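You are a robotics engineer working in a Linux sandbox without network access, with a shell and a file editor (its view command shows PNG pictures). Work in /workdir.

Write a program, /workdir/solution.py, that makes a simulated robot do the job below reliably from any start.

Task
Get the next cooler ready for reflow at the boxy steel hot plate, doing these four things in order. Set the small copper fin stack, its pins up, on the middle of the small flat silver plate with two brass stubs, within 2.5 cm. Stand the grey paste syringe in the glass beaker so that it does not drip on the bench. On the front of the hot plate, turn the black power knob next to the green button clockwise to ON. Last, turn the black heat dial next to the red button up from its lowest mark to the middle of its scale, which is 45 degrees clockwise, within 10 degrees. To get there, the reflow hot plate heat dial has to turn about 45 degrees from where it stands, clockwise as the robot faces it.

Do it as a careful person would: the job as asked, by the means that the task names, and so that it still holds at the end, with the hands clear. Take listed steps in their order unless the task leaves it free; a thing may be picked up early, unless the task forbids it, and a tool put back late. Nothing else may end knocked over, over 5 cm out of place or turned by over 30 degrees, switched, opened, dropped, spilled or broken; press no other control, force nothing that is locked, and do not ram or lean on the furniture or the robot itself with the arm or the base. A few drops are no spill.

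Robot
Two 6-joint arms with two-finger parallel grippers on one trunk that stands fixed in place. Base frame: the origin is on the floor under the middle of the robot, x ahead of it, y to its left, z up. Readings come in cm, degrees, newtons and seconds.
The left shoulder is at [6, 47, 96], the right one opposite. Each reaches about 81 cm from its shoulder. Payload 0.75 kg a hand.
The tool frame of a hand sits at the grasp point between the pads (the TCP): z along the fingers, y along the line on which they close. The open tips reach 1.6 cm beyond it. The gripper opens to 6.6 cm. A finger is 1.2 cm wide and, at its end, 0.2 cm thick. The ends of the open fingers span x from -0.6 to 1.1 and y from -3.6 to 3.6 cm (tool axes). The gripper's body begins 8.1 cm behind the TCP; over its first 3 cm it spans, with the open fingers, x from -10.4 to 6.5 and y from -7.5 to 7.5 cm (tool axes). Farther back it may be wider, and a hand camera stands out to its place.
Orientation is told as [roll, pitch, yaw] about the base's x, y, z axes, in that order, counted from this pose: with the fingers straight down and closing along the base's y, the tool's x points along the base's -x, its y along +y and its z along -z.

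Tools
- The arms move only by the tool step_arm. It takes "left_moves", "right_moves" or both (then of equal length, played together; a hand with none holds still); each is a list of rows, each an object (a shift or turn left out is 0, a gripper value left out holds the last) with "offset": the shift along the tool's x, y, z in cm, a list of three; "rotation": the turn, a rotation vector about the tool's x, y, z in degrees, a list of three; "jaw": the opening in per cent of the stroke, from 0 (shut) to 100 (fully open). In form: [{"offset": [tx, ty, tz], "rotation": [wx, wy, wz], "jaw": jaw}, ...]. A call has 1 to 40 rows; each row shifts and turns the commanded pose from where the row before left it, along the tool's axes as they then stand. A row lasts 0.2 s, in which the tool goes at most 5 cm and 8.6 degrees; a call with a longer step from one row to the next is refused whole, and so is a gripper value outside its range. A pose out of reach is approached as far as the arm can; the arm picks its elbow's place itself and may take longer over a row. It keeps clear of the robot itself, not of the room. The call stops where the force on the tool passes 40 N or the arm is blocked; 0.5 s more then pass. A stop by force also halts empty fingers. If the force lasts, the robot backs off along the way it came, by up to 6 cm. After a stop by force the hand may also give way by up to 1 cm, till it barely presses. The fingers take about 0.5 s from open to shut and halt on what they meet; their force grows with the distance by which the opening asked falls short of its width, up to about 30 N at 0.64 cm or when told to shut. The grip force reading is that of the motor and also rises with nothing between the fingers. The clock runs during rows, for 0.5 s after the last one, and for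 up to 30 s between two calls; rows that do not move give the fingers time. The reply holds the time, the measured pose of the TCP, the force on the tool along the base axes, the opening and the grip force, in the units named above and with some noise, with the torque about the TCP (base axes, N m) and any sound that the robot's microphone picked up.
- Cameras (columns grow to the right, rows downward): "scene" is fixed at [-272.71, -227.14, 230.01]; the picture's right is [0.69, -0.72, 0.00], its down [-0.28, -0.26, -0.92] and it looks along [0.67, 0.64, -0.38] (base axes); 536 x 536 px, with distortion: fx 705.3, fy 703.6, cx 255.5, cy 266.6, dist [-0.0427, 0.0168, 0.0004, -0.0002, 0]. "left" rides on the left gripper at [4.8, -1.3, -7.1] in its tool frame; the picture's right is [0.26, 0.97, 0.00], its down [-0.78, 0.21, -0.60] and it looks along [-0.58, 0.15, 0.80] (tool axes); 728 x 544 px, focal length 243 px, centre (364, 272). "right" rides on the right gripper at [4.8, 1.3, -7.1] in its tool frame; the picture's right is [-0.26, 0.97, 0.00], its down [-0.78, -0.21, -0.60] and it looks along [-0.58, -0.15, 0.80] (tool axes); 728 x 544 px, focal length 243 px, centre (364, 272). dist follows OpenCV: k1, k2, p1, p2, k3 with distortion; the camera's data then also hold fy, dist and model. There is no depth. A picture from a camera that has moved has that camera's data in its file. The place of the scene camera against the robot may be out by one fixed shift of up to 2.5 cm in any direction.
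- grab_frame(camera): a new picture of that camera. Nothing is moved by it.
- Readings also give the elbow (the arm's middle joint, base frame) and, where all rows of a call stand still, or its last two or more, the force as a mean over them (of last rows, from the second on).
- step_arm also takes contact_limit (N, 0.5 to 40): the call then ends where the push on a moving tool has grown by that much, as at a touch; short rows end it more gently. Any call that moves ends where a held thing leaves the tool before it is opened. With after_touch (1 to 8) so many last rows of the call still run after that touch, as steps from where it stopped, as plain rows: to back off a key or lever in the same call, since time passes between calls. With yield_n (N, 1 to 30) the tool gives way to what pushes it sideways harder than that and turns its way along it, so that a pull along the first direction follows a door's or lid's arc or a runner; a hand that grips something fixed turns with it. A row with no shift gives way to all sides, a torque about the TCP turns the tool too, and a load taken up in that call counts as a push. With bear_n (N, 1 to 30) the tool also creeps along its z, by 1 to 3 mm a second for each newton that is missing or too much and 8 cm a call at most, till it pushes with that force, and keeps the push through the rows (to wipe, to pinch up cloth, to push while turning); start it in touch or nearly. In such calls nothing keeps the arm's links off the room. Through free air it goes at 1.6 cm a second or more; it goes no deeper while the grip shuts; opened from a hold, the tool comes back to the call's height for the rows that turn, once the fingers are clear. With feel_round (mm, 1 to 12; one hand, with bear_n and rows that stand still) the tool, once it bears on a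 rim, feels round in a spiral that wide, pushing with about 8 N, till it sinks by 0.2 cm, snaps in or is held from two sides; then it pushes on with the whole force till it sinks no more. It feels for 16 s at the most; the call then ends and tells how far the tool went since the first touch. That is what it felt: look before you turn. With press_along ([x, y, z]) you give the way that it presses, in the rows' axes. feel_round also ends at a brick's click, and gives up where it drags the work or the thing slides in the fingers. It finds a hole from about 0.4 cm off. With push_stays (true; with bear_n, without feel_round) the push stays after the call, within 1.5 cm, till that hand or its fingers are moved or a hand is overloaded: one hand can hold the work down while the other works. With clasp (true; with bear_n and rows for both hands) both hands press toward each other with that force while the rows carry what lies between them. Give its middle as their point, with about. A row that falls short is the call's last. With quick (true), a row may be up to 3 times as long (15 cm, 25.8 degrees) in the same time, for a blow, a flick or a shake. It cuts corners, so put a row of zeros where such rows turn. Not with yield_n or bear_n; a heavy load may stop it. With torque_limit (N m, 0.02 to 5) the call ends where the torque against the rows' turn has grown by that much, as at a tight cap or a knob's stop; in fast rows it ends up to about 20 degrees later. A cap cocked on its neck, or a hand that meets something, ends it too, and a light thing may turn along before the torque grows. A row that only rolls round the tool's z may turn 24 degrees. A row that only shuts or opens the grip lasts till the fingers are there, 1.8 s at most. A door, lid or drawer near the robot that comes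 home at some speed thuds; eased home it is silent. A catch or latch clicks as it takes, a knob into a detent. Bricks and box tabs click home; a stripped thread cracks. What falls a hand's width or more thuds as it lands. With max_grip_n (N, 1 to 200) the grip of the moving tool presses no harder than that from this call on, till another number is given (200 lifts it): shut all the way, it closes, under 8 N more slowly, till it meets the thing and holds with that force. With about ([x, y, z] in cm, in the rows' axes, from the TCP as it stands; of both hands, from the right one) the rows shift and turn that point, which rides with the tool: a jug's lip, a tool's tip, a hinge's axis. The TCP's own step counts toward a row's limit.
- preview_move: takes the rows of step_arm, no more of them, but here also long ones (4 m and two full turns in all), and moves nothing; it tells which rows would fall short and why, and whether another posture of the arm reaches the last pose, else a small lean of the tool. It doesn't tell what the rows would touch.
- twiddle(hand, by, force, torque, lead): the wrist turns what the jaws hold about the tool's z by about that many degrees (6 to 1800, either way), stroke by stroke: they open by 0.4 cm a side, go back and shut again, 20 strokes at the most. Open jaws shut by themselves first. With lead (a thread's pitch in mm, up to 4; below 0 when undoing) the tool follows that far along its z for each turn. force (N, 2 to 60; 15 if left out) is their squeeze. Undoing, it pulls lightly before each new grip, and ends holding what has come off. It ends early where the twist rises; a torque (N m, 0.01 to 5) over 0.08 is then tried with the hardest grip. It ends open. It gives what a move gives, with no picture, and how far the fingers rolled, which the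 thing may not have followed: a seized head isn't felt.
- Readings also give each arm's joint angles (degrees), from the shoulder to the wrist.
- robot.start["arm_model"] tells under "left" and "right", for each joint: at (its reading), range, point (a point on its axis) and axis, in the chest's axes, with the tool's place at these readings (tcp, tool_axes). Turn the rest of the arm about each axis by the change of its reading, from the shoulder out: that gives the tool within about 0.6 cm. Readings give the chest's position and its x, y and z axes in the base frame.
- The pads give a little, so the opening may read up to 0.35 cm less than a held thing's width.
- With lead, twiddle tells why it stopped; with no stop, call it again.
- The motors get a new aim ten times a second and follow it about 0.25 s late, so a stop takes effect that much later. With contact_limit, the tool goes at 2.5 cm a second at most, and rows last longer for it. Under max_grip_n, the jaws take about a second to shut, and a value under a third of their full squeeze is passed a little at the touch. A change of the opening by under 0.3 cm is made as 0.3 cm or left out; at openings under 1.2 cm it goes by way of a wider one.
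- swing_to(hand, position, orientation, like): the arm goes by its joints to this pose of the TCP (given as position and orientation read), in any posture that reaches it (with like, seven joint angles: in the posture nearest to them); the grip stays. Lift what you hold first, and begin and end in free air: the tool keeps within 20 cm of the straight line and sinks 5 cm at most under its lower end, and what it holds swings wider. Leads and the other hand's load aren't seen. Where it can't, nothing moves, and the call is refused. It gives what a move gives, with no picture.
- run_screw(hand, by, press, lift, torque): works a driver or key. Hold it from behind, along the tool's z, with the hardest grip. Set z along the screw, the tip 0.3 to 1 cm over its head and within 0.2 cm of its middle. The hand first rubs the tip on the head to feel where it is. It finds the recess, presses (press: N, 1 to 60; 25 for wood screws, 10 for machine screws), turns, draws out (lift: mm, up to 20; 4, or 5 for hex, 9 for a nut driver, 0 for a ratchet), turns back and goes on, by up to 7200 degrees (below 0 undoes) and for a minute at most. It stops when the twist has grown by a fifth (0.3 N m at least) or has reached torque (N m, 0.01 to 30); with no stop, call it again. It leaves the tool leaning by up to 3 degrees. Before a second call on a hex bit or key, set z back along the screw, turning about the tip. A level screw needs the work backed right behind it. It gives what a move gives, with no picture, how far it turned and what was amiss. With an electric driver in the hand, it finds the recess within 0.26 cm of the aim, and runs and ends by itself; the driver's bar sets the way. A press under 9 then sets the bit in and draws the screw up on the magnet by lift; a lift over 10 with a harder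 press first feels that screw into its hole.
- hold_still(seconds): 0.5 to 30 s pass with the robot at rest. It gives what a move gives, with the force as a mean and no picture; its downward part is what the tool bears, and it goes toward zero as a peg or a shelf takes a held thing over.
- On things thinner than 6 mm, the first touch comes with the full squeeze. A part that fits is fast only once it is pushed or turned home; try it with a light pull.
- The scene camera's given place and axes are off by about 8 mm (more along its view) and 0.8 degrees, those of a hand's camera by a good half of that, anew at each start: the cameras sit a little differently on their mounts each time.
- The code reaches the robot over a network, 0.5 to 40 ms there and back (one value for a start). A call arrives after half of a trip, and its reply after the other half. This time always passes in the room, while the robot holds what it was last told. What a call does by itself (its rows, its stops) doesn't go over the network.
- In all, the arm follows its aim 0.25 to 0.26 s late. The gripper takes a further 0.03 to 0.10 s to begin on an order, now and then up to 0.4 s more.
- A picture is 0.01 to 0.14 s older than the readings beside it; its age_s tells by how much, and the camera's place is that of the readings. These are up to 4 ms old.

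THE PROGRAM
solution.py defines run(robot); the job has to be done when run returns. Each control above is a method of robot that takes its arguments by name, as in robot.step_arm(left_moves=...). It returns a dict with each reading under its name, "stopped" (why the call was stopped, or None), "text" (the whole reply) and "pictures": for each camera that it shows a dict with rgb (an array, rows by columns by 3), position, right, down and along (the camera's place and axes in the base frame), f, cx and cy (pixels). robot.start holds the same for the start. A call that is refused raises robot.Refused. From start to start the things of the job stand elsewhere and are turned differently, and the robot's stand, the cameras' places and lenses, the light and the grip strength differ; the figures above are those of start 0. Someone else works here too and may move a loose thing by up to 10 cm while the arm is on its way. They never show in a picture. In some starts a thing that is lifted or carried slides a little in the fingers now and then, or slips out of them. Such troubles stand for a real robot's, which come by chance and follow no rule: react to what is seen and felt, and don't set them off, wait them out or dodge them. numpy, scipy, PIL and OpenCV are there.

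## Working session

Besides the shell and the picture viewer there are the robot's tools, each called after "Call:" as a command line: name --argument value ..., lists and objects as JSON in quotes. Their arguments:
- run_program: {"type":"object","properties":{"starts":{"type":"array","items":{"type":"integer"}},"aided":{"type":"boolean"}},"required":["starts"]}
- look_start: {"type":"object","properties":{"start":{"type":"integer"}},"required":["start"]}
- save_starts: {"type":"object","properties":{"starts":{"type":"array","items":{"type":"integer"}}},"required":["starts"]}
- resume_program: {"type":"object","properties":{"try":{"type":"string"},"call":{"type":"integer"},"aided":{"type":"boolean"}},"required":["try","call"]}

Start 0 reads:
clock: 0.0
left_position: [28.52, 5.6, 113.07]
left_orientation: [0.7, 0.4, -0.1]
left_ft_force: [0.3, -0.3, 0.3]
left_torque: [-0.02, -0.03, 0.02]
left_grip_width: 6.59
left_finger_force: 0.1
left_joint angles: [61.5, 34.0, 0.0, 24.9, 0.0, 121.9, 61.3]
left_elbow: [16.38, 27.89, 117.49]
right_position: [27.61, -22.25, 113.26]
right_orientation: [-0.4, 0.3, 0.1]
right_ft_force: [-0.1, -0.3, -1.1]
right_torque: [-0.01, -0.01, -0.01]
right_grip_width: 6.59
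right_finger_force: 0.1
right_joint angles: [48.9, -4.0, 0.0, 80.8, 0.0, 103.8, 48.8]
right_elbow: [8.51, -44.1, 126.3]
chest position: [0.01, -0.01, 96.0]
chest axes: [[1.0, 0.0, 0.0], [0.0, 1.0, 0.0], [0.0, 0.0, 1.0]]
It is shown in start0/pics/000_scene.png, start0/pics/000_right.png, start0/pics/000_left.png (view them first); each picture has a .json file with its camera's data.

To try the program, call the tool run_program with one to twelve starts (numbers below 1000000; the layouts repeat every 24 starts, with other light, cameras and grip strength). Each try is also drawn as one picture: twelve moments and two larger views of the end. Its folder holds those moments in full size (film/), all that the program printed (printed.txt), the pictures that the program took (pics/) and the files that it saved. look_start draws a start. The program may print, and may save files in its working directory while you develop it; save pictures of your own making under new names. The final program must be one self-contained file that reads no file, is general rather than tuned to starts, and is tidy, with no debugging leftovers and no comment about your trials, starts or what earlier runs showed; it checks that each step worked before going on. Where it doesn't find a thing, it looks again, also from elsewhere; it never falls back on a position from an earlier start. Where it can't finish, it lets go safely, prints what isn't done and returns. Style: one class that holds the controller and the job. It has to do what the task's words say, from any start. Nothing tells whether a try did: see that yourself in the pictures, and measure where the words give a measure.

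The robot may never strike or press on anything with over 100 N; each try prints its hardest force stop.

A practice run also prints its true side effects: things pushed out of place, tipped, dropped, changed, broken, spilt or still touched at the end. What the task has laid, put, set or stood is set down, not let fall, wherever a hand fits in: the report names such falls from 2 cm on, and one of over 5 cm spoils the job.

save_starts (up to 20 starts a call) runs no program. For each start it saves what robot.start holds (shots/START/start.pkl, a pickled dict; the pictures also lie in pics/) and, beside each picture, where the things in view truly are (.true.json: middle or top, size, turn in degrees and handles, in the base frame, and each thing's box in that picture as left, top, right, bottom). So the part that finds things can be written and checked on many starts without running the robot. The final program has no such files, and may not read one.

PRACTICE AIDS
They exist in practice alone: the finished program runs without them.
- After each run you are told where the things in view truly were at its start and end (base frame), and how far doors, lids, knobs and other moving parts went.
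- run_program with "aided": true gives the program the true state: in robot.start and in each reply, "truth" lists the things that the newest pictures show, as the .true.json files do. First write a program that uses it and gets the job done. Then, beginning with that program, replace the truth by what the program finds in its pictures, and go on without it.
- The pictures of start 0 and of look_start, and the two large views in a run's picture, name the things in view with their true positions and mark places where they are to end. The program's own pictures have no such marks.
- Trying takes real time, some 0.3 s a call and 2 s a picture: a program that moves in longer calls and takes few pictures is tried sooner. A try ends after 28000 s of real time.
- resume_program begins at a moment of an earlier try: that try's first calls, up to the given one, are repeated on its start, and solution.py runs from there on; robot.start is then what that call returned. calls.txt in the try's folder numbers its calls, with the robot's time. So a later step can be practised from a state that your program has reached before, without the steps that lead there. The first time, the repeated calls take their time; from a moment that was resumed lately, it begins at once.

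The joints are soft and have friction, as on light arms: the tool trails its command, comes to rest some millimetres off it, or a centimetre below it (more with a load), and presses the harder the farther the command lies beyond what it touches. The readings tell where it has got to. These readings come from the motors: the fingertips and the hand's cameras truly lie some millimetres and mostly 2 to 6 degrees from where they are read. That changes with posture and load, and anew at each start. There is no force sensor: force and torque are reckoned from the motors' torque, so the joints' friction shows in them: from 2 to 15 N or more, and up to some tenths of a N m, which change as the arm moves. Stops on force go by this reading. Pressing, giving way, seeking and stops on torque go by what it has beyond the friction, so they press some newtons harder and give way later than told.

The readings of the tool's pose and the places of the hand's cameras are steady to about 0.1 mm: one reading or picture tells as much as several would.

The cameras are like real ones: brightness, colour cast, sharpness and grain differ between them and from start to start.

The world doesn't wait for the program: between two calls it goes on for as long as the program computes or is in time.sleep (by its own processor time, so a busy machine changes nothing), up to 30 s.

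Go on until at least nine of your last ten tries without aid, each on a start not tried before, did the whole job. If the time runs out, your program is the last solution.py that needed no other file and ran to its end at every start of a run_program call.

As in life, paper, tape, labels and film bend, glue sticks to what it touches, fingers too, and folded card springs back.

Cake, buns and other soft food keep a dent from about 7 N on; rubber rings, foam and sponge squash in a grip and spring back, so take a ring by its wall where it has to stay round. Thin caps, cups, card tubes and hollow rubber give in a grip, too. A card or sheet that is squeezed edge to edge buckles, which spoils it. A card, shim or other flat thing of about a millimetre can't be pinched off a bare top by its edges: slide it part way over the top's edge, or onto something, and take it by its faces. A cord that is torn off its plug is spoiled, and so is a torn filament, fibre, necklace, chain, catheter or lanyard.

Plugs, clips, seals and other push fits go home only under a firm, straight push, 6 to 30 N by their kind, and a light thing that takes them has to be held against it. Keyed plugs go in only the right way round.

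```bash
cd /workdir; ls -laR . | head -50; for f in start0/pics/*.json; do echo $f; cat $f; echo; done; nproc; free -g; python -V; pip list 2>/dev/null
```

```text
.:
total 16
drwxr-xr-x  4 agent agent 4096 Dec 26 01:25 .
drwxr-xr-x 22 root  root  4096 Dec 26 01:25 ..
drwxr-xr-x  2 agent agent 4096 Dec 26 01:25 pics
drwxr-xr-x  3 agent agent 4096 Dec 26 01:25 start0

./pics:
total 8
drwxr-xr-x 2 agent agent 4096 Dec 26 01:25 .
drwxr-xr-x 4 agent agent 4096 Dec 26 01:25 ..

./start0:
total 12
drwxr-xr-x 3 agent agent 4096 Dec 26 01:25 .
drwxr-xr-x 4 agent agent 4096 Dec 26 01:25 ..
drwxr-xr-x 2 agent agent 4096 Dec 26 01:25 pics

./start0/pics:
total 1468
drwxr-xr-x 2 agent agent   4096 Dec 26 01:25 .
drwxr-xr-x 3 agent agent   4096 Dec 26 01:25 ..
-rw-r--r-- 1 agent agent    193 Jan  1  1970 000_left.json
-rw-r--r-- 1 agent agent 518673 Jan  1  1970 000_left.png
-rw-r--r-- 1 agent agent    197 Jan  1  1970 000_right.json
-rw-r--r-- 1 agent agent 494846 Jan  1  1970 000_right.png
-rw-r--r-- 1 agent agent    279 Jan  1  1970 000_scene.json
-rw-r--r-- 1 agent agent 464402 Jan  1  1970 000_scene.png
start0/pics/000_left.json
{"position": [23.77, 4.27, 120.17], "right": [-0.255, 0.9668, 0.0131], "down": [0.7806, 0.1978, 0.593], "along": [0.5707, 0.1614, -0.8051], "f": 243.1, "cx": 364.0, "cy": 272.0, "age_s": 0.048}
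start0/pics/000_right.json
{"position": [22.88, -20.95, 120.36], "right": [0.2541, 0.9672, -0.009], "down": [0.7798, -0.1994, 0.5933], "along": [0.572, -0.1577, -0.8049], "f": 243.1, "cx": 364.0, "cy": 272.0, "age_s": 0.045}
start0/pics/000_scene.json
{"position": [-272.71, -227.14, 230.01], "right": [0.6914, -0.7225, 0.0], "down": [-0.2765, -0.2646, -0.9238], "along": [0.6675, 0.6388, -0.3828], "f": 705.3, "cx": 255.5, "cy": 266.6, "fy": 703.6, "dist": [-0.0427, 0.0168, 0.0004, -0.0002, 0], "model": "radial", "age_s": 0.095}
2
               total        used        free      shared  buff/cache   available
Mem:               3           0           3           0           0           3
Swap:              0           0           0
Python 3.13.15
```

View /workdir/start0/pics/000_scene.png

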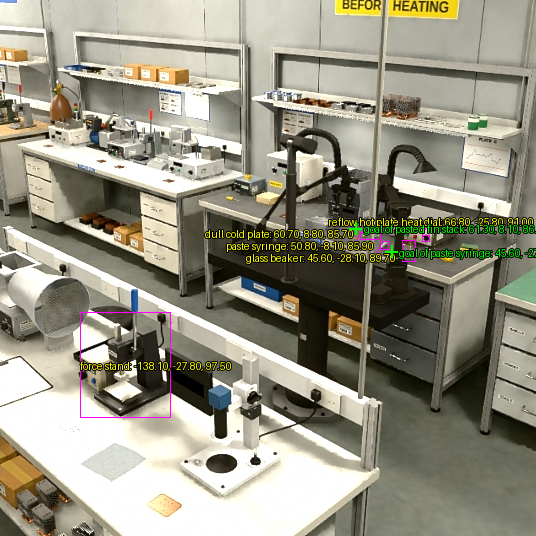

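View /workdir/start0/pics/000_right.png

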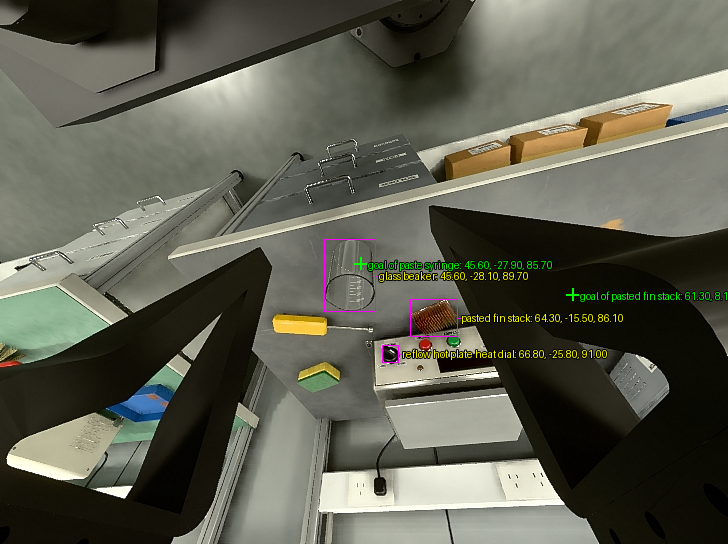

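View /workdir/start0/pics/000_left.png

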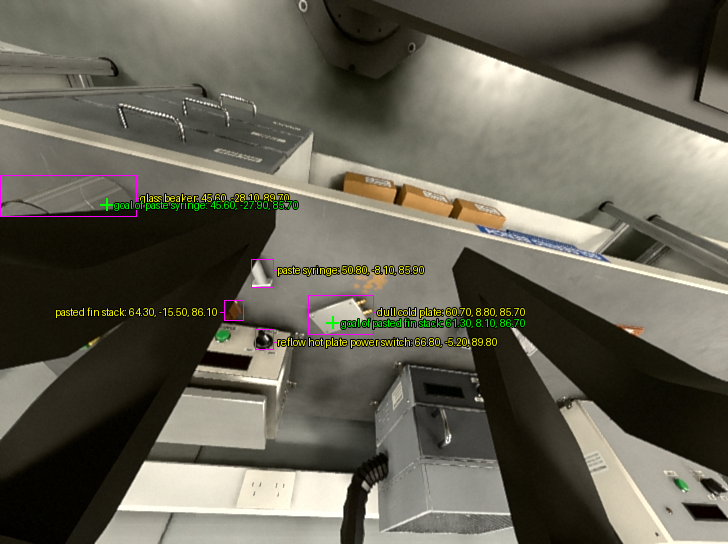

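Call:
save_starts --starts '[0,1,2,3,4,5,6,7,8,9,10,11]'

```text
shots/0: start.pkl, pics/000_scene.true.json, pics/000_right.true.json, pics/000_left.true.json
shots/1: start.pkl, pics/000_scene.true.json, pics/000_right.true.json, pics/000_left.true.json
shots/2: start.pkl, pics/000_scene.true.json, pics/000_right.true.json, pics/000_left.true.json
shots/3: start.pkl, pics/000_scene.true.json, pics/000_right.true.json, pics/000_left.true.json
shots/4: start.pkl, pics/000_scene.true.json, pics/000_right.true.json, pics/000_left.true.json
shots/5: start.pkl, pics/000_scene.true.json, pics/000_right.true.json, pics/000_left.true.json
shots/6: start.pkl, pics/000_scene.true.json, pics/000_right.true.json, pics/000_left.true.json
shots/7: start.pkl, pics/000_scene.true.json, pics/000_right.true.json, pics/000_left.true.json
shots/8: start.pkl, pics/000_scene.true.json, pics/000_right.true.json, pics/000_left.true.json
shots/9: start.pkl, pics/000_scene.true.json, pics/000_right.true.json, pics/000_left.true.json
shots/10: start.pkl, pics/000_scene.true.json, pics/000_right.true.json, pics/000_left.true.json
shots/11: start.pkl, pics/000_scene.true.json, pics/000_right.true.json, pics/000_left.true.json
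```

```bash
cd /workdir; ls -R shots/0; cat shots/0/pics/*.true.json; python -c "
import pickle
d=pickle.load(open('shots/0/start.pkl','rb'))
for k,v in d.items():
    if k=='pictures':
        for c,p in v.items(): print(c,{a:(b if a!='rgb' else b.shape) for a,b in p.items()})
    else: print(k,repr(v))
"; python -c "
import numpy, scipy, cv2, PIL; print(numpy.__version__, scipy.__version__, cv2.__version__, PIL.__version__)
import importlib
for m in ['matplotlib','sklearn','torch','skimage','mujoco','numba']:
    try: importlib.import_module(m); print(m,'ok')
    except Exception as e: print(m,'no')
"; which gcc g++
```

```text
shots/0:
pics
start.pkl

shots/0/pics:
000_left.json
000_left.png
000_left.true.json
000_right.json
000_right.png
000_right.true.json
000_scene.json
000_scene.png
000_scene.true.json
{"time_s": 0.0, "things": [{"name": "pasted fin stack", "centre": [64.3, -15.5, 86.1], "size": [8.0, 6.0, 2.3], "yaw": -70.0, "tilt": 0, "foot_top_z": [85.0, 87.3], "box": [224, 300, 243, 320]}, {"name": "dull cold plate", "centre": [60.7, 8.8, 85.7], "size": [11.8, 7.0, 1.4], "yaw": 129.0, "tilt": 0, "foot_top_z": [85.0, 86.4], "box": [308, 295, 373, 334]}, {"name": "paste syringe", "centre": [50.8, -8.1, 85.9], "size": [10.6, 1.8, 1.8], "yaw": -162.0, "tilt": 0, "foot_top_z": [85.0, 86.8], "box": [251, 259, 273, 287]}, {"name": "glass beaker", "centre": [45.6, -28.1, 89.7], "size": [7.5, 7.1, 9.5], "yaw": 90.0, "tilt": 0, "foot_top_z": [85.0, 94.5], "box": [0, 175, 136, 216]}, {"name": "force stand", "centre": [-138.1, -27.8, 97.5], "size": [31.5, 37.7, 25.0], "yaw": -90.0, "tilt": 0, "foot_top_z": [85.0, 110.0]}, {"name": "reflow hot plate power switch", "centre": [66.8, -5.2, 89.8], "handles": [[66.0, -5.2, 89.8]], "moves": "turns", "axis": [1.0, 0.0, 0.0], "pivot":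 [67.9, -5.2, 89.8], "now": 0.0, "shut_open": [0.0, 90.0], "box": [255, 329, 273, 349]}, {"name": "reflow hot plate heat dial", "centre": [66.8, -25.8, 91.0], "handles": [[66.0, -25.8, 91.0]], "moves": "turns", "axis": [1.0, 0.0, 0.0], "pivot": [67.9, -25.8, 91.0], "now": 0.0, "shut_open": [0.0, 90.0]}]}{"time_s": 0.0, "things": [{"name": "pasted fin stack", "centre": [64.3, -15.5, 86.1], "size": [8.0, 6.0, 2.3], "yaw": -70.0, "tilt": 0, "foot_top_z": [85.0, 87.3], "box": [410, 299, 457, 336]}, {"name": "dull cold plate", "centre": [60.7, 8.8, 85.7], "size": [11.8, 7.0, 1.4], "yaw": 129.0, "tilt": 0, "foot_top_z": [85.0, 86.4]}, {"name": "paste syringe", "centre": [50.8, -8.1, 85.9], "size": [10.6, 1.8, 1.8], "yaw": -162.0, "tilt": 0, "foot_top_z": [85.0, 86.8]}, {"name": "glass beaker", "centre": [45.6, -28.1, 89.7], "size": [7.5, 7.1, 9.5], "yaw": 90.0, "tilt": 0, "foot_top_z": [85.0, 94.5], "box": [324, 239, 375, 311]}, {"name": "force stand", "centre": [-138.1, -27.8, 97.5], "size": [31.5, 37.7, 25.0], "yaw": -90.0, "tilt": 0, "foot_top_z": [85.0, 110.0]}, {"name": "reflow hot plate power switch", "centre": [66.8, -5.2, 89.8], "handles": [[66.0, -5.2, 89.8]], "moves": "turns", "axis": [1.0, 0.0, 0.0], "pivot": [67.9, -5.2, 89.8], "now": 0.0, "shut_open": [0.0, 90.0]}, {"name": "reflow hot plate heat dial", "centre": [66.8, -25.8, 91.0], "handles": [[66.0, -25.8, 91.0]], "moves": "turns", "axis": [1.0, 0.0, 0.0], "pivot": [67.9, -25.8, 91.0], "now": 0.0, "shut_open": [0.0, 90.0], "box": [382, 345, 398, 362]}]}{"time_s": 0.0, "things": [{"name": "pasted fin stack", "centre": [64.3, -15.5, 86.1], "size": [8.0, 6.0, 2.3], "yaw": -70.0, "tilt": 0, "foot_top_z": [85.0, 87.3]}, {"name": "dull cold plate", "centre": [60.7, 8.8, 85.7], "size": [11.8, 7.0, 1.4], "yaw": 129.0,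 "tilt": 0, "foot_top_z": [85.0, 86.4], "box": [360, 232, 380, 239]}, {"name": "paste syringe", "centre": [50.8, -8.1, 85.9], "size": [10.6, 1.8, 1.8], "yaw": -162.0, "tilt": 0, "foot_top_z": [85.0, 86.8], "box": [380, 241, 388, 249]}, {"name": "glass beaker", "centre": [45.6, -28.1, 89.7], "size": [7.5, 7.1, 9.5], "yaw": 90.0, "tilt": 0, "foot_top_z": [85.0, 94.5], "box": [402, 240, 415, 261]}, {"name": "force stand", "centre": [-138.1, -27.8, 97.5], "size": [31.5, 37.7, 25.0], "yaw": -90.0, "tilt": 0, "foot_top_z": [85.0, 110.0], "box": [80, 312, 170, 417]}, {"name": "reflow hot plate power switch", "centre": [66.8, -5.2, 89.8], "handles": [[66.0, -5.2, 89.8]], "moves": "turns", "axis": [1.0, 0.0, 0.0], "pivot": [67.9, -5.2, 89.8], "now": 0.0, "shut_open": [0.0, 90.0]}, {"name": "reflow hot plate heat dial", "centre": [66.8, -25.8, 91.0], "handles": [[66.0, -25.8, 91.0]], "moves": "turns", "axis": [1.0, 0.0, 0.0], "pivot": [67.9, -25.8, 91.0], "now": 0.0, "shut_open": [0.0, 90.0], "box": [422, 235, 429, 241]}]}stopped None
text 'clock: 0.0\nleft_position: [28.52, 5.6, 113.07]\nleft_orientation: [0.7, 0.4, -0.1]\nleft_ft_force: [0.3, -0.3, 0.3]\nleft_torque: [-0.02, -0.03, 0.02]\nleft_grip_width: 6.59\nleft_finger_force: 0.1\nleft_joint angles: [61.5, 34.0, 0.0, 24.9, 0.0, 121.9, 61.3]\nleft_elbow: [16.38, 27.89, 117.49]\nright_position: [27.61, -22.25, 113.26]\nright_orientation: [-0.4, 0.3, 0.1]\nright_ft_force: [-0.1, -0.3, -1.1]\nright_torque: [-0.01, -0.01, -0.01]\nright_grip_width: 6.59\nright_finger_force: 0.1\nright_joint angles: [48.9, -4.0, 0.0, 80.8, 0.0, 103.8, 48.8]\nright_elbow: [8.51, -44.1, 126.3]\nchest position: [0.01, -0.01, 96.0]\nchest axes: [[1.0, 0.0, 0.0], [0.0, 1.0, 0.0], [0.0, 0.0, 1.0]]'
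clock 0.0
left_position [28.52, 5.6, 113.07]
left_orientation [0.7, 0.4, -0.1]
left_ft_force [0.3, -0.3, 0.3]
left_torque [-0.02, -0.03, 0.02]
left_grip_width 6.59
left_finger_force 0.1
left_joint angles [61.5, 34.0, 0.0, 24.9, 0.0, 121.9, 61.3]
left_elbow [16.38, 27.89, 117.49]
right_position [27.61, -22.25, 113.26]
right_orientation [-0.4, 0.3, 0.1]
right_ft_force [-0.1, -0.3, -1.1]
right_torque [-0.01, -0.01, -0.01]
right_grip_width 6.59
right_finger_force 0.1
right_joint angles [48.9, -4.0, 0.0, 80.8, 0.0, 103.8, 48.8]
right_elbow [8.51, -44.1, 126.3]
chest position [0.01, -0.01, 96.0]
chest axes [[1.0, 0.0, 0.0], [0.0, 1.0, 0.0], [0.0, 0.0, 1.0]]
scene {'position': array([-272.71, -227.14,  230.01]), 'right': array([ 0.6914, -0.7225,  0.    ]), 'down': array([-0.2765, -0.2646, -0.9238]), 'along': array([ 0.6675,  0.6388, -0.3828]), 'f': 705.3, 'cx': 255.5, 'cy': 266.6, 'fy': 703.6, 'dist': array([-0.0427,  0.0168,  0.0004, -0.0002,  0.    ]), 'model': 'radial', 'age_s': 0.095, 'rgb': (536, 536, 3)}
right {'position': array([ 22.88, -20.95, 120.36]), 'right': array([ 0.2541,  0.9672, -0.009 ]), 'down': array([ 0.7798, -0.1994,  0.5933]), 'along': array([ 0.572 , -0.1577, -0.8049]), 'f': 243.1, 'cx': 364.0, 'cy': 272.0, 'age_s': 0.045, 'rgb': (544, 728, 3)}
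left {'position': array([ 23.77,   4.27, 120.17]), 'right': array([-0.255 ,  0.9668,  0.0131]), 'down': array([0.7806, 0.1978, 0.593 ]), 'along': array([ 0.5707,  0.1614, -0.8051]), 'f': 243.1, 'cx': 364.0, 'cy': 272.0, 'age_s': 0.048, 'rgb': (544, 728, 3)}
arm_model {'left': {'at': [61.45, 33.99, 0.0, 24.92, 0.02, 121.88, 61.32], 'range': [[-175.0, 175.0], [-104.0, 70.0], [0.0, 0.0], [2.0, 178.0], [-175.0, 175.0], [-105.0, 126.0], [-175.0, 175.0]], 'point': [[6.0, 47.0, -4.81], [6.0, 47.0, 0.0], [6.0, 47.0, 0.0], [16.37, 27.93, 21.54], [24.56, 12.88, 31.87], [28.65, 5.36, 37.03], [28.58, 5.49, 26.56]], 'axis': [[0.0, 0.0, -1.0], [0.8784, 0.4779, 0.0], [0.0, 0.0, 0.0], [0.8784, 0.4779, 0.0], [-0.4093, 0.7523, -0.5163], [0.8785, 0.4777, -0.0004], [0.007, -0.0121, 0.9999]], 'slides': [False, False, False, False, False, False, False], 'tcp': [28.52, 5.6, 17.06], 'tool_axes': [[-1.0, 0.0017, 0.0062], [0.0018, 0.9999, 0.0121], [-0.0062, 0.0121, -0.9999]]}, 'right': {'at': [48.9, -4.05, 0.0, 80.78, -0.01, 103.78, 48.78], 'range': [[-175.0, 175.0], [-104.0, 70.0], [0.0, 0.0], [2.0, 178.0], [-175.0, 175.0], [-105.0, 126.0], [-175.0, 175.0]], 'point': [[6.0, -47.0, -4.8], [6.0, -47.0, 0.0], [6.0, -47.0, 0.0], [8.51, -44.12, 30.35], [21.31, -29.45, 34.94], [27.71, -22.12, 37.23], [27.65, -22.19, 26.76]], 'axis': [[0.0, 0.0, 1.0], [-0.7536, 0.6573, 0.0], [0.0, 0.0, 0.0], [-0.7536, 0.6573, 0.0], [0.6398, 0.7335, 0.2296], [-0.7536, 0.6574, -0.0002], [-0.0058, -0.0069, -1.0]], 'slides': [False, False, False, False, False, False, False], 'tcp': [27.6, -22.25, 17.26], 'tool_axes': [[-1.0, -0.0012, 0.005], [-0.0013, 1.0, -0.0068], [-0.005, -0.0069, -1.0]]}}
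2.3.5 1.16.1 4.12.0 12.3.0
matplotlib no
sklearn no
torch no
skimage no
mujoco ok
numba nowhich: no gcc in (/usr/local/sbin:/usr/local/bin:/usr/sbin:/usr/bin:/sbin:/bin)
which: no g++ in (/usr/local/sbin:/usr/local/bin:/usr/sbin:/usr/bin:/sbin:/bin)
```

```bash
cd /workdir; cat > summ.py <<'E'
import json,glob,pickle,sys,os
for s in sorted(int(x) for x in os.listdir('shots')):
    d=pickle.load(open(f'shots/{s}/start.pkl','rb'))
    T={}
    for c in ['scene','left','right']:
        for t in json.load(open(f'shots/{s}/pics/000_{c}.true.json'))['things']:
            T[t['name']]=t
    print('start',s,d['left_position'],d['right_position'],d['chest position'],d['left_orientation'],d['pictures']['left']['f'],d['pictures']['right']['f'],d['pictures']['left']['rgb'].shape)
    for n,t in T.items():
        if n=='force stand':continue
        print('   ',n,t['centre'],t.get('size',''),t.get('yaw',''),t.get('tilt',''),t.get('foot_top_z',''),t.get('axis',''),t.get('now',''))
E
python summ.py
```

```text
start 0 [28.52, 5.6, 113.07] [27.61, -22.25, 113.26] [0.01, -0.01, 96.0] [0.7, 0.4, -0.1] 243.1 243.1 (544, 728, 3)
    pasted fin stack [64.3, -15.5, 86.1] [8.0, 6.0, 2.3] -70.0 0 [85.0, 87.3]  
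    dull cold plate [60.7, 8.8, 85.7] [11.8, 7.0, 1.4] 129.0 0 [85.0, 86.4]  
    paste syringe [50.8, -8.1, 85.9] [10.6, 1.8, 1.8] -162.0 0 [85.0, 86.8]  
    glass beaker [45.6, -28.1, 89.7] [7.5, 7.1, 9.5] 90.0 0 [85.0, 94.5]  
    reflow hot plate power switch [66.8, -5.2, 89.8]     [1.0, 0.0, 0.0] 0.0
    reflow hot plate heat dial [66.8, -25.8, 91.0]     [1.0, 0.0, 0.0] 0.0
start 1 [27.19, 10.19, 113.11] [29.64, -19.53, 113.18] [0.01, -0.02, 96.01] [0.6, 0.2, 0.0] 243.1 243.1 (544, 728, 3)
    pasted fin stack [58.9, -9.0, 86.1] [8.0, 6.0, 2.3] -33.0 0 [85.0, 87.3]  
    dull cold plate [49.2, 14.0, 85.7] [11.8, 7.0, 1.4] 54.0 0 [85.0, 86.4]  
    paste syringe [45.2, -16.8, 85.9] [10.6, 1.8, 1.8] 10.0 0 [85.0, 86.8]  
    glass beaker [45.0, -23.9, 89.7] [7.5, 7.1, 9.5] 90.0 0 [85.0, 94.5]  
    reflow hot plate power switch [66.8, 4.8, 89.8]     [1.0, 0.0, 0.0] 0.0
    reflow hot plate heat dial [66.8, -15.8, 91.0]     [1.0, 0.0, 0.0] 0.0
    contact thermometer [52.5, -36.3, 86.2] [21.0, 4.0, 2.4] 70.0 0 [85.0, 87.4]  
start 2 [29.99, 46.96, 115.8] [31.35, -27.74, 113.25] [-0.01, -0.02, 96.0] [0.0, 0.4, 0.0] 243.1 243.1 (544, 728, 3)
    pasted fin stack [47.8, -26.6, 86.1] [8.0, 6.0, 2.3] -170.0 0 [85.0, 87.3]  
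    dull cold plate [43.2, 5.6, 85.7] [11.8, 7.0, 1.4] -73.0 0 [85.0, 86.4]  
    paste syringe [35.6, -12.7, 85.9] [10.6, 1.8, 1.8] 141.0 0 [85.0, 86.8]  
    glass beaker [35.0, -29.7, 89.7] [7.5, 7.1, 9.5] 90.0 0 [85.0, 94.5]  
    reflow hot plate power switch [56.8, -5.2, 89.8]     [1.0, 0.0, 0.0] 0.0
    reflow hot plate heat dial [56.8, -25.8, 91.0]     [1.0, 0.0, 0.0] 0.0
    new filter cartridge [45.0, 42.0, 87.0] [16.0, 12.0, 4.0] -87.0 0 [85.0, 89.0]  
    contact thermometer [42.5, -42.1, 86.2] [21.0, 4.0, 2.4] 70.0 0 [85.0, 87.4]  
    reflow hot plate stop button [57.4, -18.4, 89.8]     [1.0, 0.0, 0.0] -0.0
    fume extractor filter door [63.2, 39.5, 100.6]     [0.0, 0.0, -1.0] 0.0
    unbrazed chamber [44.1, 68.5, 85.2] [12.0, 7.0, 0.4] -85.0 0 [85.0, 85.4]  
    fume extractor power switch [62.8, 46.0, 91.0]     [1.0, 0.0, 0.0] 0.0
start 3 [26.66, 11.54, 113.12] [28.1, -7.32, 113.06] [0.0, -0.0, 96.0] [0.6, 0.3, 0.0] 243.1 243.1 (544, 728, 3)
    pasted fin stack [51.8, -3.8, 86.1] [8.0, 6.0, 2.3] 134.0 0 [85.0, 87.3]  
    dull cold plate [44.1, 20.8, 85.7] [11.8, 7.0, 1.4] 15.0 0 [85.0, 86.4]  
    paste syringe [32.8, 2.9, 85.9] [10.6, 1.8, 1.8] 100.0 0 [85.0, 86.8]  
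    glass beaker [31.4, -12.9, 89.7] [7.5, 7.1, 9.5] 86.0 0 [85.0, 94.5]  
    reflow hot plate power switch [56.8, 14.8, 89.8]     [1.0, 0.0, 0.0] 0.0
    reflow hot plate heat dial [56.8, -5.8, 91.0]     [1.0, 0.0, 0.0] 0.0
    contact thermometer [42.5, -27.1, 86.2] [21.0, 4.0, 2.4] 70.0 0 [85.0, 87.4]  
    reflow hot plate start button [57.3, 7.2, 89.8]     [1.0, 0.0, 0.0] -0.0
    reflow hot plate stop button [57.3, 1.6, 89.8]     [1.0, 0.0, 0.0] -0.0
start 4 [30.49, 18.08, 116.22] [27.73, -8.29, 113.09] [0.01, -0.01, 95.99] [0.4, 0.5, 0.0] 243.1 243.1 (544, 728, 3)
    pasted fin stack [53.9, 0.1, 86.1] [8.0, 6.0, 2.3] 15.0 0 [85.0, 87.3]  
    dull cold plate [38.3, 13.7, 85.7] [11.8, 7.0, 1.4] -132.0 0 [85.0, 86.4]  
    paste syringe [37.4, -3.3, 85.9] [10.6, 1.8, 1.8] -79.0 0 [85.0, 86.8]  
    glass beaker [45.0, -9.6, 89.7] [7.5, 7.1, 9.5] 90.0 0 [85.0, 94.5]  
    reflow hot plate power switch [56.8, 14.8, 89.8]     [1.0, 0.0, 0.0] 0.0
    reflow hot plate heat dial [56.8, -5.8, 91.0]     [1.0, 0.0, 0.0] 0.0
    contact thermometer [42.5, -26.5, 86.2] [21.0, 4.0, 2.4] 70.0 0 [85.0, 87.4]  
    reflow hot plate stop button [57.3, 1.6, 89.8]     [1.0, 0.0, 0.0] -0.0
    reflow hot plate start button [57.3, 7.3, 89.8]     [1.0, 0.0, 0.0] -0.0
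start 5 [26.5, 11.85, 113.13] [26.43, -11.79, 113.13] [0.0, -0.01, 96.01] [0.6, 0.3, -0.1] 243.1 243.1 (544, 728, 3)
    pasted fin stack [47.8, -6.9, 86.1] [8.0, 6.0, 2.3] 97.0 0 [85.0, 87.3]  
    dull cold plate [48.7, 16.9, 85.7] [11.8, 7.0, 1.4] 161.0 0 [85.0, 86.4]  
    paste syringe [34.7, 4.1, 85.9] [10.6, 1.8, 1.8] -118.0 0 [85.0, 86.8]  
    glass beaker [33.9, -8.7, 89.7] [7.5, 7.1, 9.5] -59.0 0 [85.0, 94.5]  
    reflow hot plate power switch [56.8, 4.8, 89.8]     [1.0, 0.0, 0.0] 0.0
    reflow hot plate heat dial [56.8, -15.8, 91.0]     [1.0, 0.0, 0.0] 0.0
    reflow hot plate stop button [57.3, -8.4, 89.8]     [1.0, 0.0, 0.0] -0.0
    reflow hot plate start button [57.3, -2.8, 89.8]     [1.0, 0.0, 0.0] -0.0
    contact thermometer [50.8, -28.6, 86.2] [21.0, 4.0, 2.4] 70.0 0 [85.0, 87.4]  
start 6 [27.1, 10.49, 113.13] [27.16, -10.17, 113.09] [-0.0, -0.01, 95.97] [0.6, 0.3, 0.0] 243.1 243.1 (544, 728, 3)
    pasted fin stack [36.3, -2.2, 86.1] [8.0, 6.0, 2.3] 90.0 0 [85.0, 87.3]  
    dull cold plate [55.7, 17.4, 85.7] [11.8, 7.0, 1.4] 50.0 0 [85.0, 86.4]  
    paste syringe [50.8, -10.6, 85.9] [10.6, 1.8, 1.8] -116.0 0 [85.0, 86.8]  
    glass beaker [40.0, -15.6, 89.7] [7.5, 7.1, 9.5] 90.0 0 [85.0, 94.5]  
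    reflow hot plate power switch [61.8, 9.8, 89.8]     [1.0, 0.0, 0.0] 0.0
    reflow hot plate heat dial [61.8, -10.8, 91.0]     [1.0, 0.0, 0.0] 0.0
    contact thermometer [47.5, -28.0, 86.2] [21.0, 4.0, 2.4] 70.0 0 [85.0, 87.4]  
    reflow hot plate stop button [62.3, -3.4, 89.8]     [1.0, 0.0, 0.0] -0.0
    reflow hot plate start button [62.3, 2.2, 89.8]     [1.0, 0.0, 0.0] -0.0
start 7 [25.83, 13.17, 113.16] [26.82, -10.94, 113.05] [-0.01, -0.0, 95.99] [0.5, 0.2, 0.0] 243.1 243.1 (544, 728, 3)
    pasted fin stack [50.0, -5.1, 86.1] [8.0, 6.0, 2.3] 11.0 0 [85.0, 87.3]  
    dull cold plate [53.2, 6.7, 85.7] [11.8, 7.0, 1.4] -6.0 0 [85.0, 86.4]  
    paste syringe [42.9, 5.1, 85.9] [10.6, 1.8, 1.8] 93.0 0 [85.0, 86.8]  
    glass beaker [36.9, -17.6, 89.7] [7.5, 7.1, 9.5] -88.0 0 [85.0, 94.5]  
    reflow hot plate power switch [61.8, 9.8, 89.8]     [1.0, 0.0, 0.0] 0.0
    reflow hot plate heat dial [61.8, -10.8, 91.0]     [1.0, 0.0, 0.0] 0.0
    contact thermometer [47.5, -31.6, 86.2] [21.0, 4.0, 2.4] 70.0 0 [85.0, 87.4]  
    reflow hot plate stop button [62.4, -3.4, 89.8]     [1.0, 0.0, 0.0] -0.0
    reflow hot plate start button [62.3, 2.3, 89.8]     [1.0, 0.0, 0.0] -0.0
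start 8 [26.89, 32.07, 116.96] [30.07, -47.01, 115.86] [-0.01, 0.01, 95.99] [0.3, 0.4, -0.2] 243.1 243.1 (544, 728, 3)
    pasted fin stack [54.9, 33.4, 86.1] [8.0, 6.0, 2.3] 0.0 0 [85.0, 87.3]  
    dull cold plate [55.1, 44.6, 85.7] [11.8, 7.0, 1.4] 166.0 0 [85.0, 86.4]  
    paste syringe [44.9, 36.5, 85.9] [10.6, 1.8, 1.8] 79.0 0 [85.0, 86.8]  
    glass beaker [39.3, 19.5, 89.7] [7.5, 7.1, 9.5] 175.0 0 [85.0, 94.5]  
    reflow hot plate power switch [61.8, 39.8, 89.8]     [1.0, 0.0, 0.0] 0.0
    reflow hot plate heat dial [61.8, 19.2, 91.0]     [1.0, 0.0, 0.0] 0.0
    hand brush [47.0, -72.0, 88.9] [28.4, 3.6, 7.8] -85.0 0 [85.0, 92.8]  
    reflow hot plate start button [62.3, 32.2, 89.8]     [1.0, 0.0, 0.0] -0.0
    reflow hot plate stop button [62.3, 26.6, 89.8]     [1.0, 0.0, 0.0] -0.0
start 9 [30.42, 18.18, 113.17] [28.06, -7.51, 113.11] [-0.0, -0.02, 96.0] [0.6, 0.4, -0.1] 243.1 243.1 (544, 728, 3)
    pasted fin stack [54.3, 9.9, 86.1] [8.0, 6.0, 2.3] -179.0 0 [85.0, 87.3]  
    dull cold plate [40.1, 20.4, 85.7] [11.8, 7.0, 1.4] 157.0 0 [85.0, 86.4]  
    paste syringe [37.3, 12.2, 85.9] [10.6, 1.8, 1.8] 5.0 0 [85.0, 86.8]  
    glass beaker [43.4, -9.5, 89.7] [7.5, 7.1, 9.5] -94.0 0 [85.0, 94.5]  
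    reflow hot plate power switch [56.8, 14.8, 89.8]     [1.0, 0.0, 0.0] 0.0
    reflow hot plate heat dial [56.8, -5.8, 91.0]     [1.0, 0.0, 0.0] 0.0
    reflow hot plate start button [57.3, 7.2, 89.8]     [1.0, 0.0, 0.0] -0.0
    contact thermometer [42.5, -26.5, 86.2] [21.0, 4.0, 2.4] 70.0 0 [85.0, 87.4]  
    reflow hot plate stop button [57.3, 1.6, 89.8]     [1.0, 0.0, 0.0] -0.0
start 10 [28.13, 7.31, 113.04] [30.37, -18.27, 113.2] [0.0, 0.01, 96.0] [0.7, 0.3, 0.0] 243.1 243.1 (544, 728, 3)
    pasted fin stack [51.8, -1.5, 86.1] [8.0, 6.0, 2.3] -54.0 0 [85.0, 87.3]  
    dull cold plate [56.7, 13.1, 85.7] [11.8, 7.0, 1.4] 129.0 0 [85.0, 86.4]  
    paste syringe [40.7, 1.0, 85.9] [10.6, 1.8, 1.8] 121.0 0 [85.0, 86.8]  
    glass beaker [38.5, -21.7, 89.7] [7.5, 7.1, 9.5] -83.0 0 [85.0, 94.5]  
    reflow hot plate power switch [61.8, -0.2, 89.8]     [1.0, 0.0, 0.0] 0.0
    reflow hot plate heat dial [61.8, -20.8, 91.0]     [1.0, 0.0, 0.0] 0.0
    contact thermometer [52.0, -33.6, 86.2] [21.0, 4.0, 2.4] 70.0 0 [85.0, 87.4]  
    reflow hot plate stop button [62.4, -13.4, 89.8]     [1.0, 0.0, 0.0] -0.0
    reflow hot plate start button [62.4, -7.7, 89.8]     [1.0, 0.0, 0.0] -0.0
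start 11 [27.97, 7.75, 113.09] [27.0, -10.59, 113.09] [-0.01, -0.01, 95.98] [0.7, 0.3, -0.1] 243.1 243.1 (544, 728, 3)
    pasted fin stack [50.1, 1.4, 86.1] [8.0, 6.0, 2.3] -114.0 0 [85.0, 87.3]  
    dull cold plate [38.5, 11.9, 85.7] [11.8, 7.0, 1.4] 171.0 0 [85.0, 86.4]  
    paste syringe [35.6, -4.7, 85.9] [10.6, 1.8, 1.8] -47.0 0 [85.0, 86.8]  
    glass beaker [34.3, -20.9, 89.7] [7.5, 7.1, 9.5] 27.0 0 [85.0, 94.5]  
    reflow hot plate power switch [56.8, 4.8, 89.8]     [1.0, 0.0, 0.0] 0.0
    reflow hot plate heat dial [56.8, -15.8, 91.0]     [1.0, 0.0, 0.0] 0.0
    reflow hot plate stop button [57.3, -8.4, 89.8]     [1.0, 0.0, 0.0] -0.0
    reflow hot plate start button [57.3, -2.8, 89.8]     [1.0, 0.0, 0.0] -0.0
    contact thermometer [49.4, -28.6, 86.2] [21.0, 4.0, 2.4] 70.0 0 [85.0, 87.4]  
```

```bash
cd /workdir; cat > mont.py <<'E'
import sys,pickle,numpy as np,cv2
def sheet(starts,out):
    rows=[]
    for s in starts:
        d=pickle.load(open(f'shots/{s}/start.pkl','rb'))
        ims=[cv2.rotate(d['pictures'][c]['rgb'][:,:,::-1].copy(),cv2.ROTATE_180) for c in ['left','right']]
        r=np.hstack(ims); cv2.putText(r,str(s),(10,30),0,1,(0,255,255),2); rows.append(r)
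    cv2.imwrite(out,np.vstack(rows))
sheet([int(a) for a in sys.argv[2:]],sys.argv[1])
E
mkdir -p tmp; python mont.py tmp/a.png 2 3 4; python mont.py tmp/b.png 7 8 9
```

```text
(no output)
```

View /workdir/tmp/a.png

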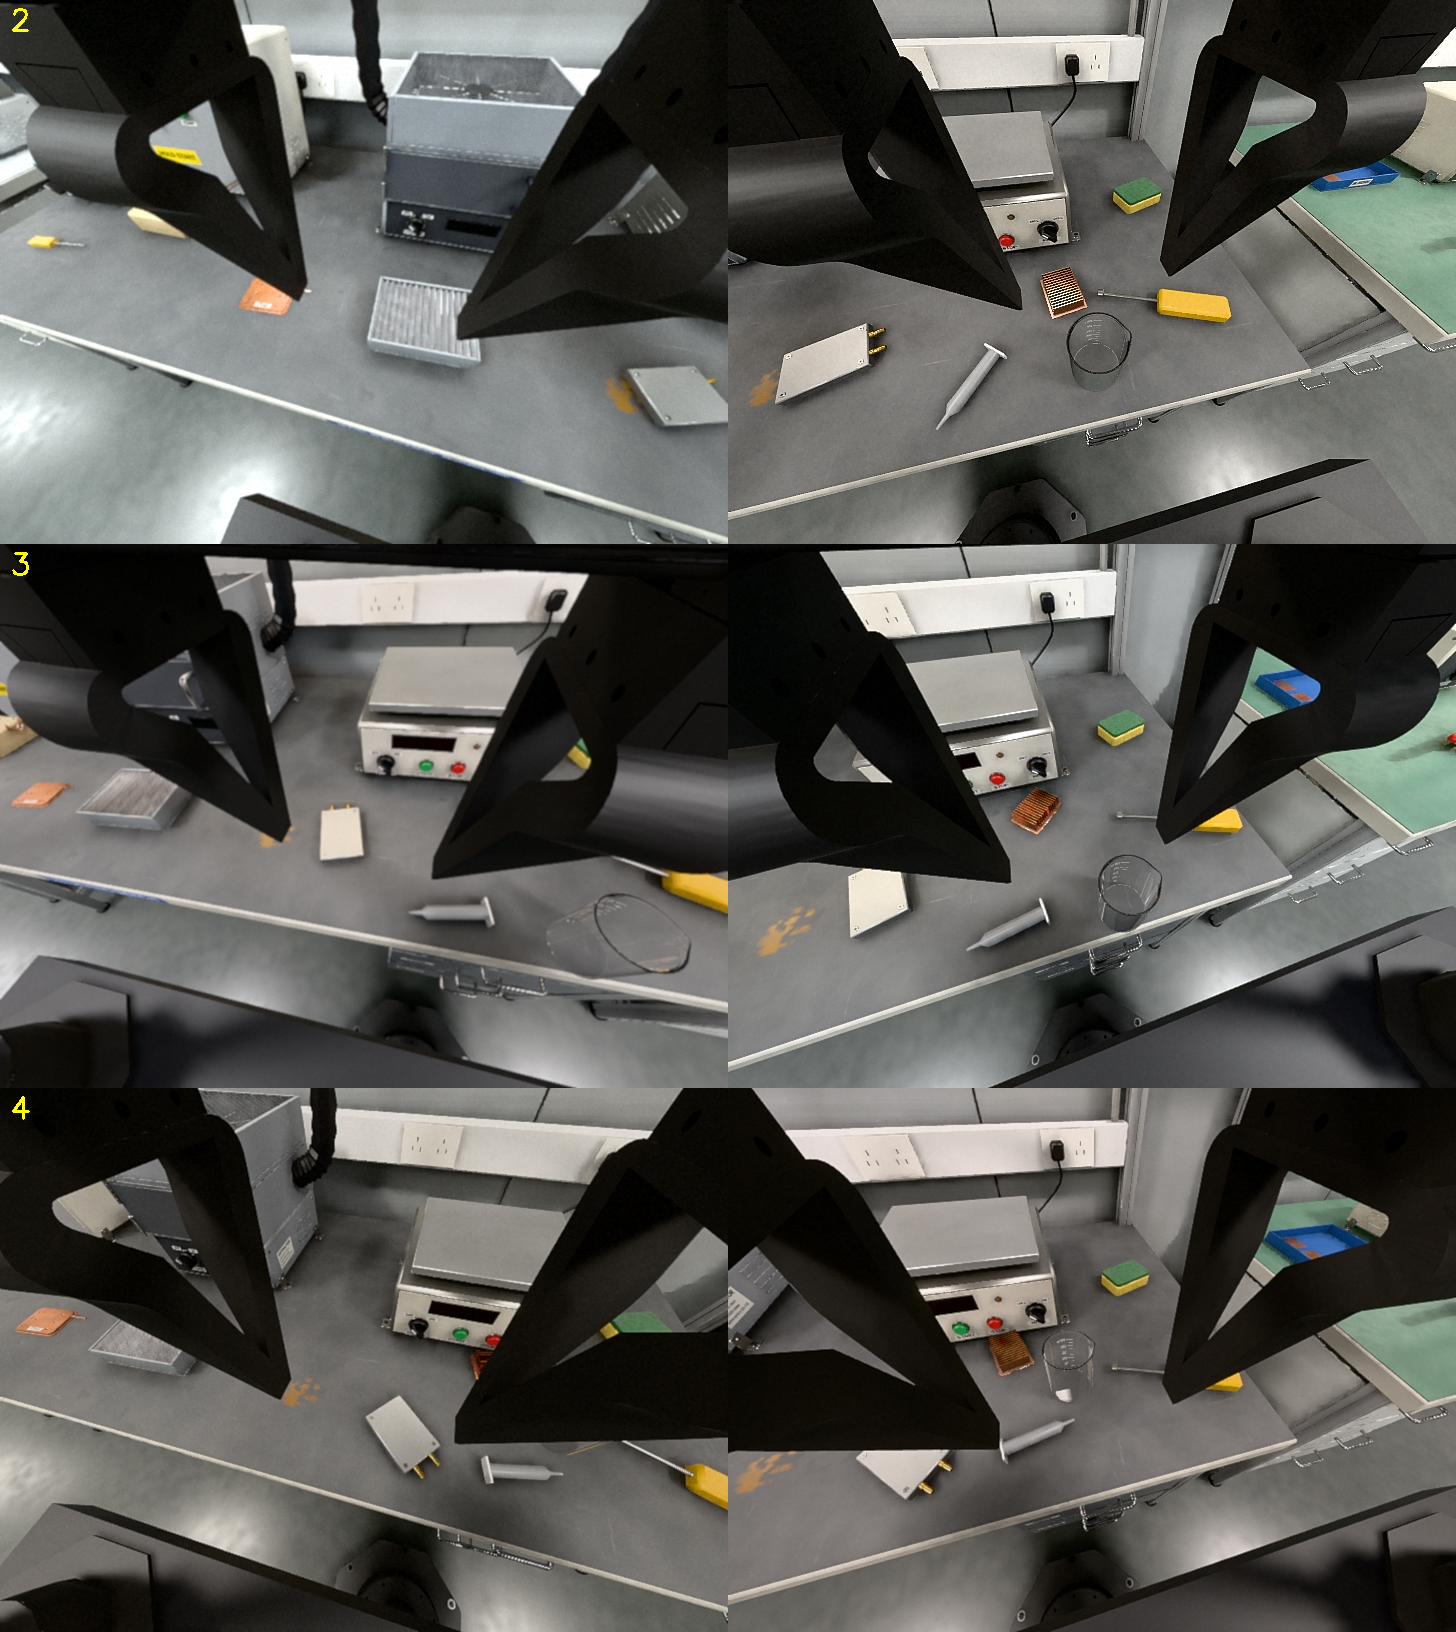

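View /workdir/tmp/b.png

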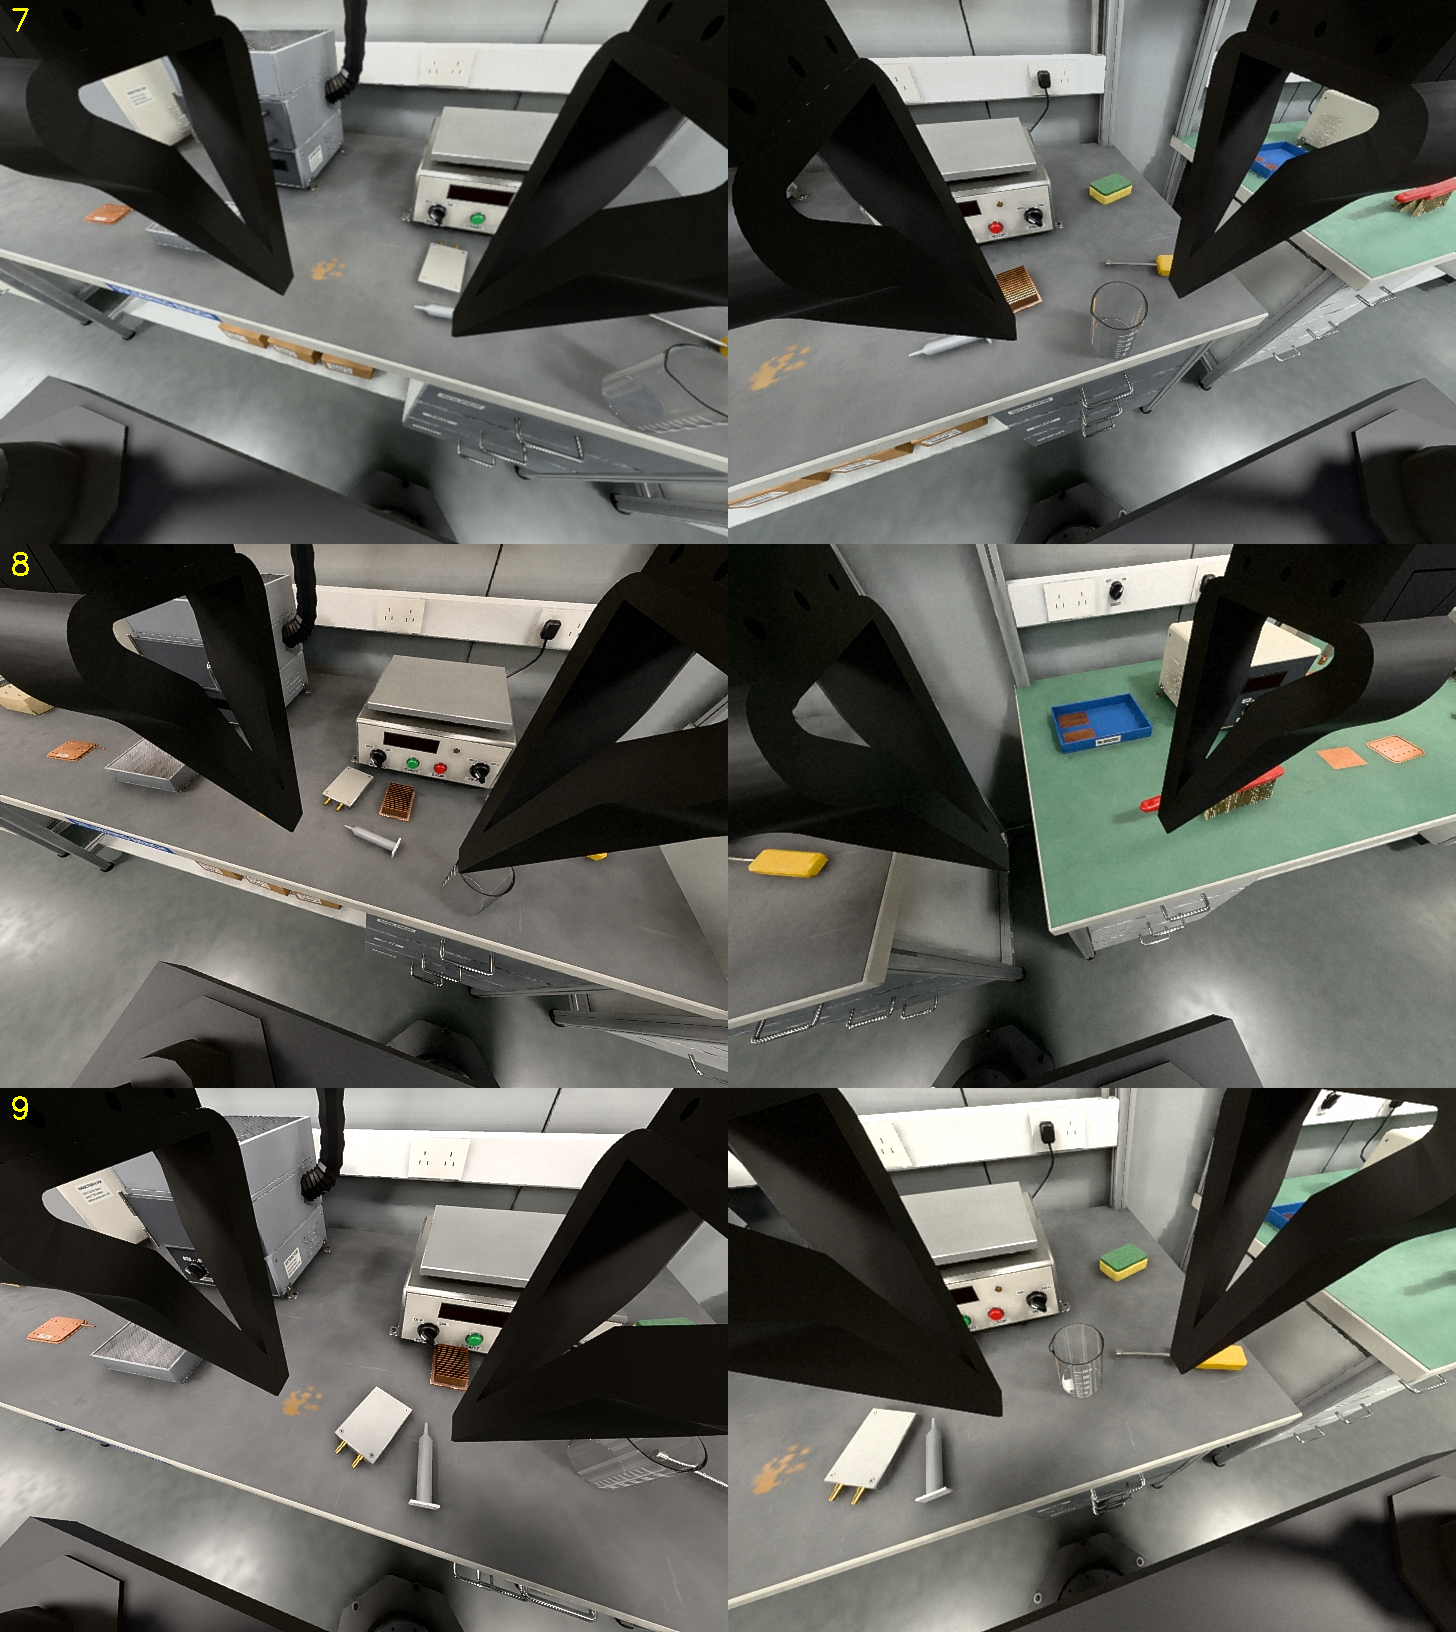

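Call:
save_starts --starts '[12,13,14,15,16,17,18,19,20,21,22,23]'

```text
shots/12: start.pkl, pics/000_scene.true.json, pics/000_right.true.json, pics/000_left.true.json
shots/13: start.pkl, pics/000_scene.true.json, pics/000_right.true.json, pics/000_left.true.json
shots/14: start.pkl, pics/000_scene.true.json, pics/000_right.true.json, pics/000_left.true.json
shots/15: start.pkl, pics/000_scene.true.json, pics/000_right.true.json, pics/000_left.true.json
shots/16: start.pkl, pics/000_scene.true.json, pics/000_right.true.json, pics/000_left.true.json
shots/17: start.pkl, pics/000_scene.true.json, pics/000_right.true.json, pics/000_left.true.json
shots/18: start.pkl, pics/000_scene.true.json, pics/000_right.true.json, pics/000_left.true.json
shots/19: start.pkl, pics/000_scene.true.json, pics/000_right.true.json, pics/000_left.true.json
shots/20: start.pkl, pics/000_scene.true.json, pics/000_right.true.json, pics/000_left.true.json
shots/21: start.pkl, pics/000_scene.true.json, pics/000_right.true.json, pics/000_left.true.json
shots/22: start.pkl, pics/000_scene.true.json, pics/000_right.true.json, pics/000_left.true.json
shots/23: start.pkl, pics/000_scene.true.json, pics/000_right.true.json, pics/000_left.true.json
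```

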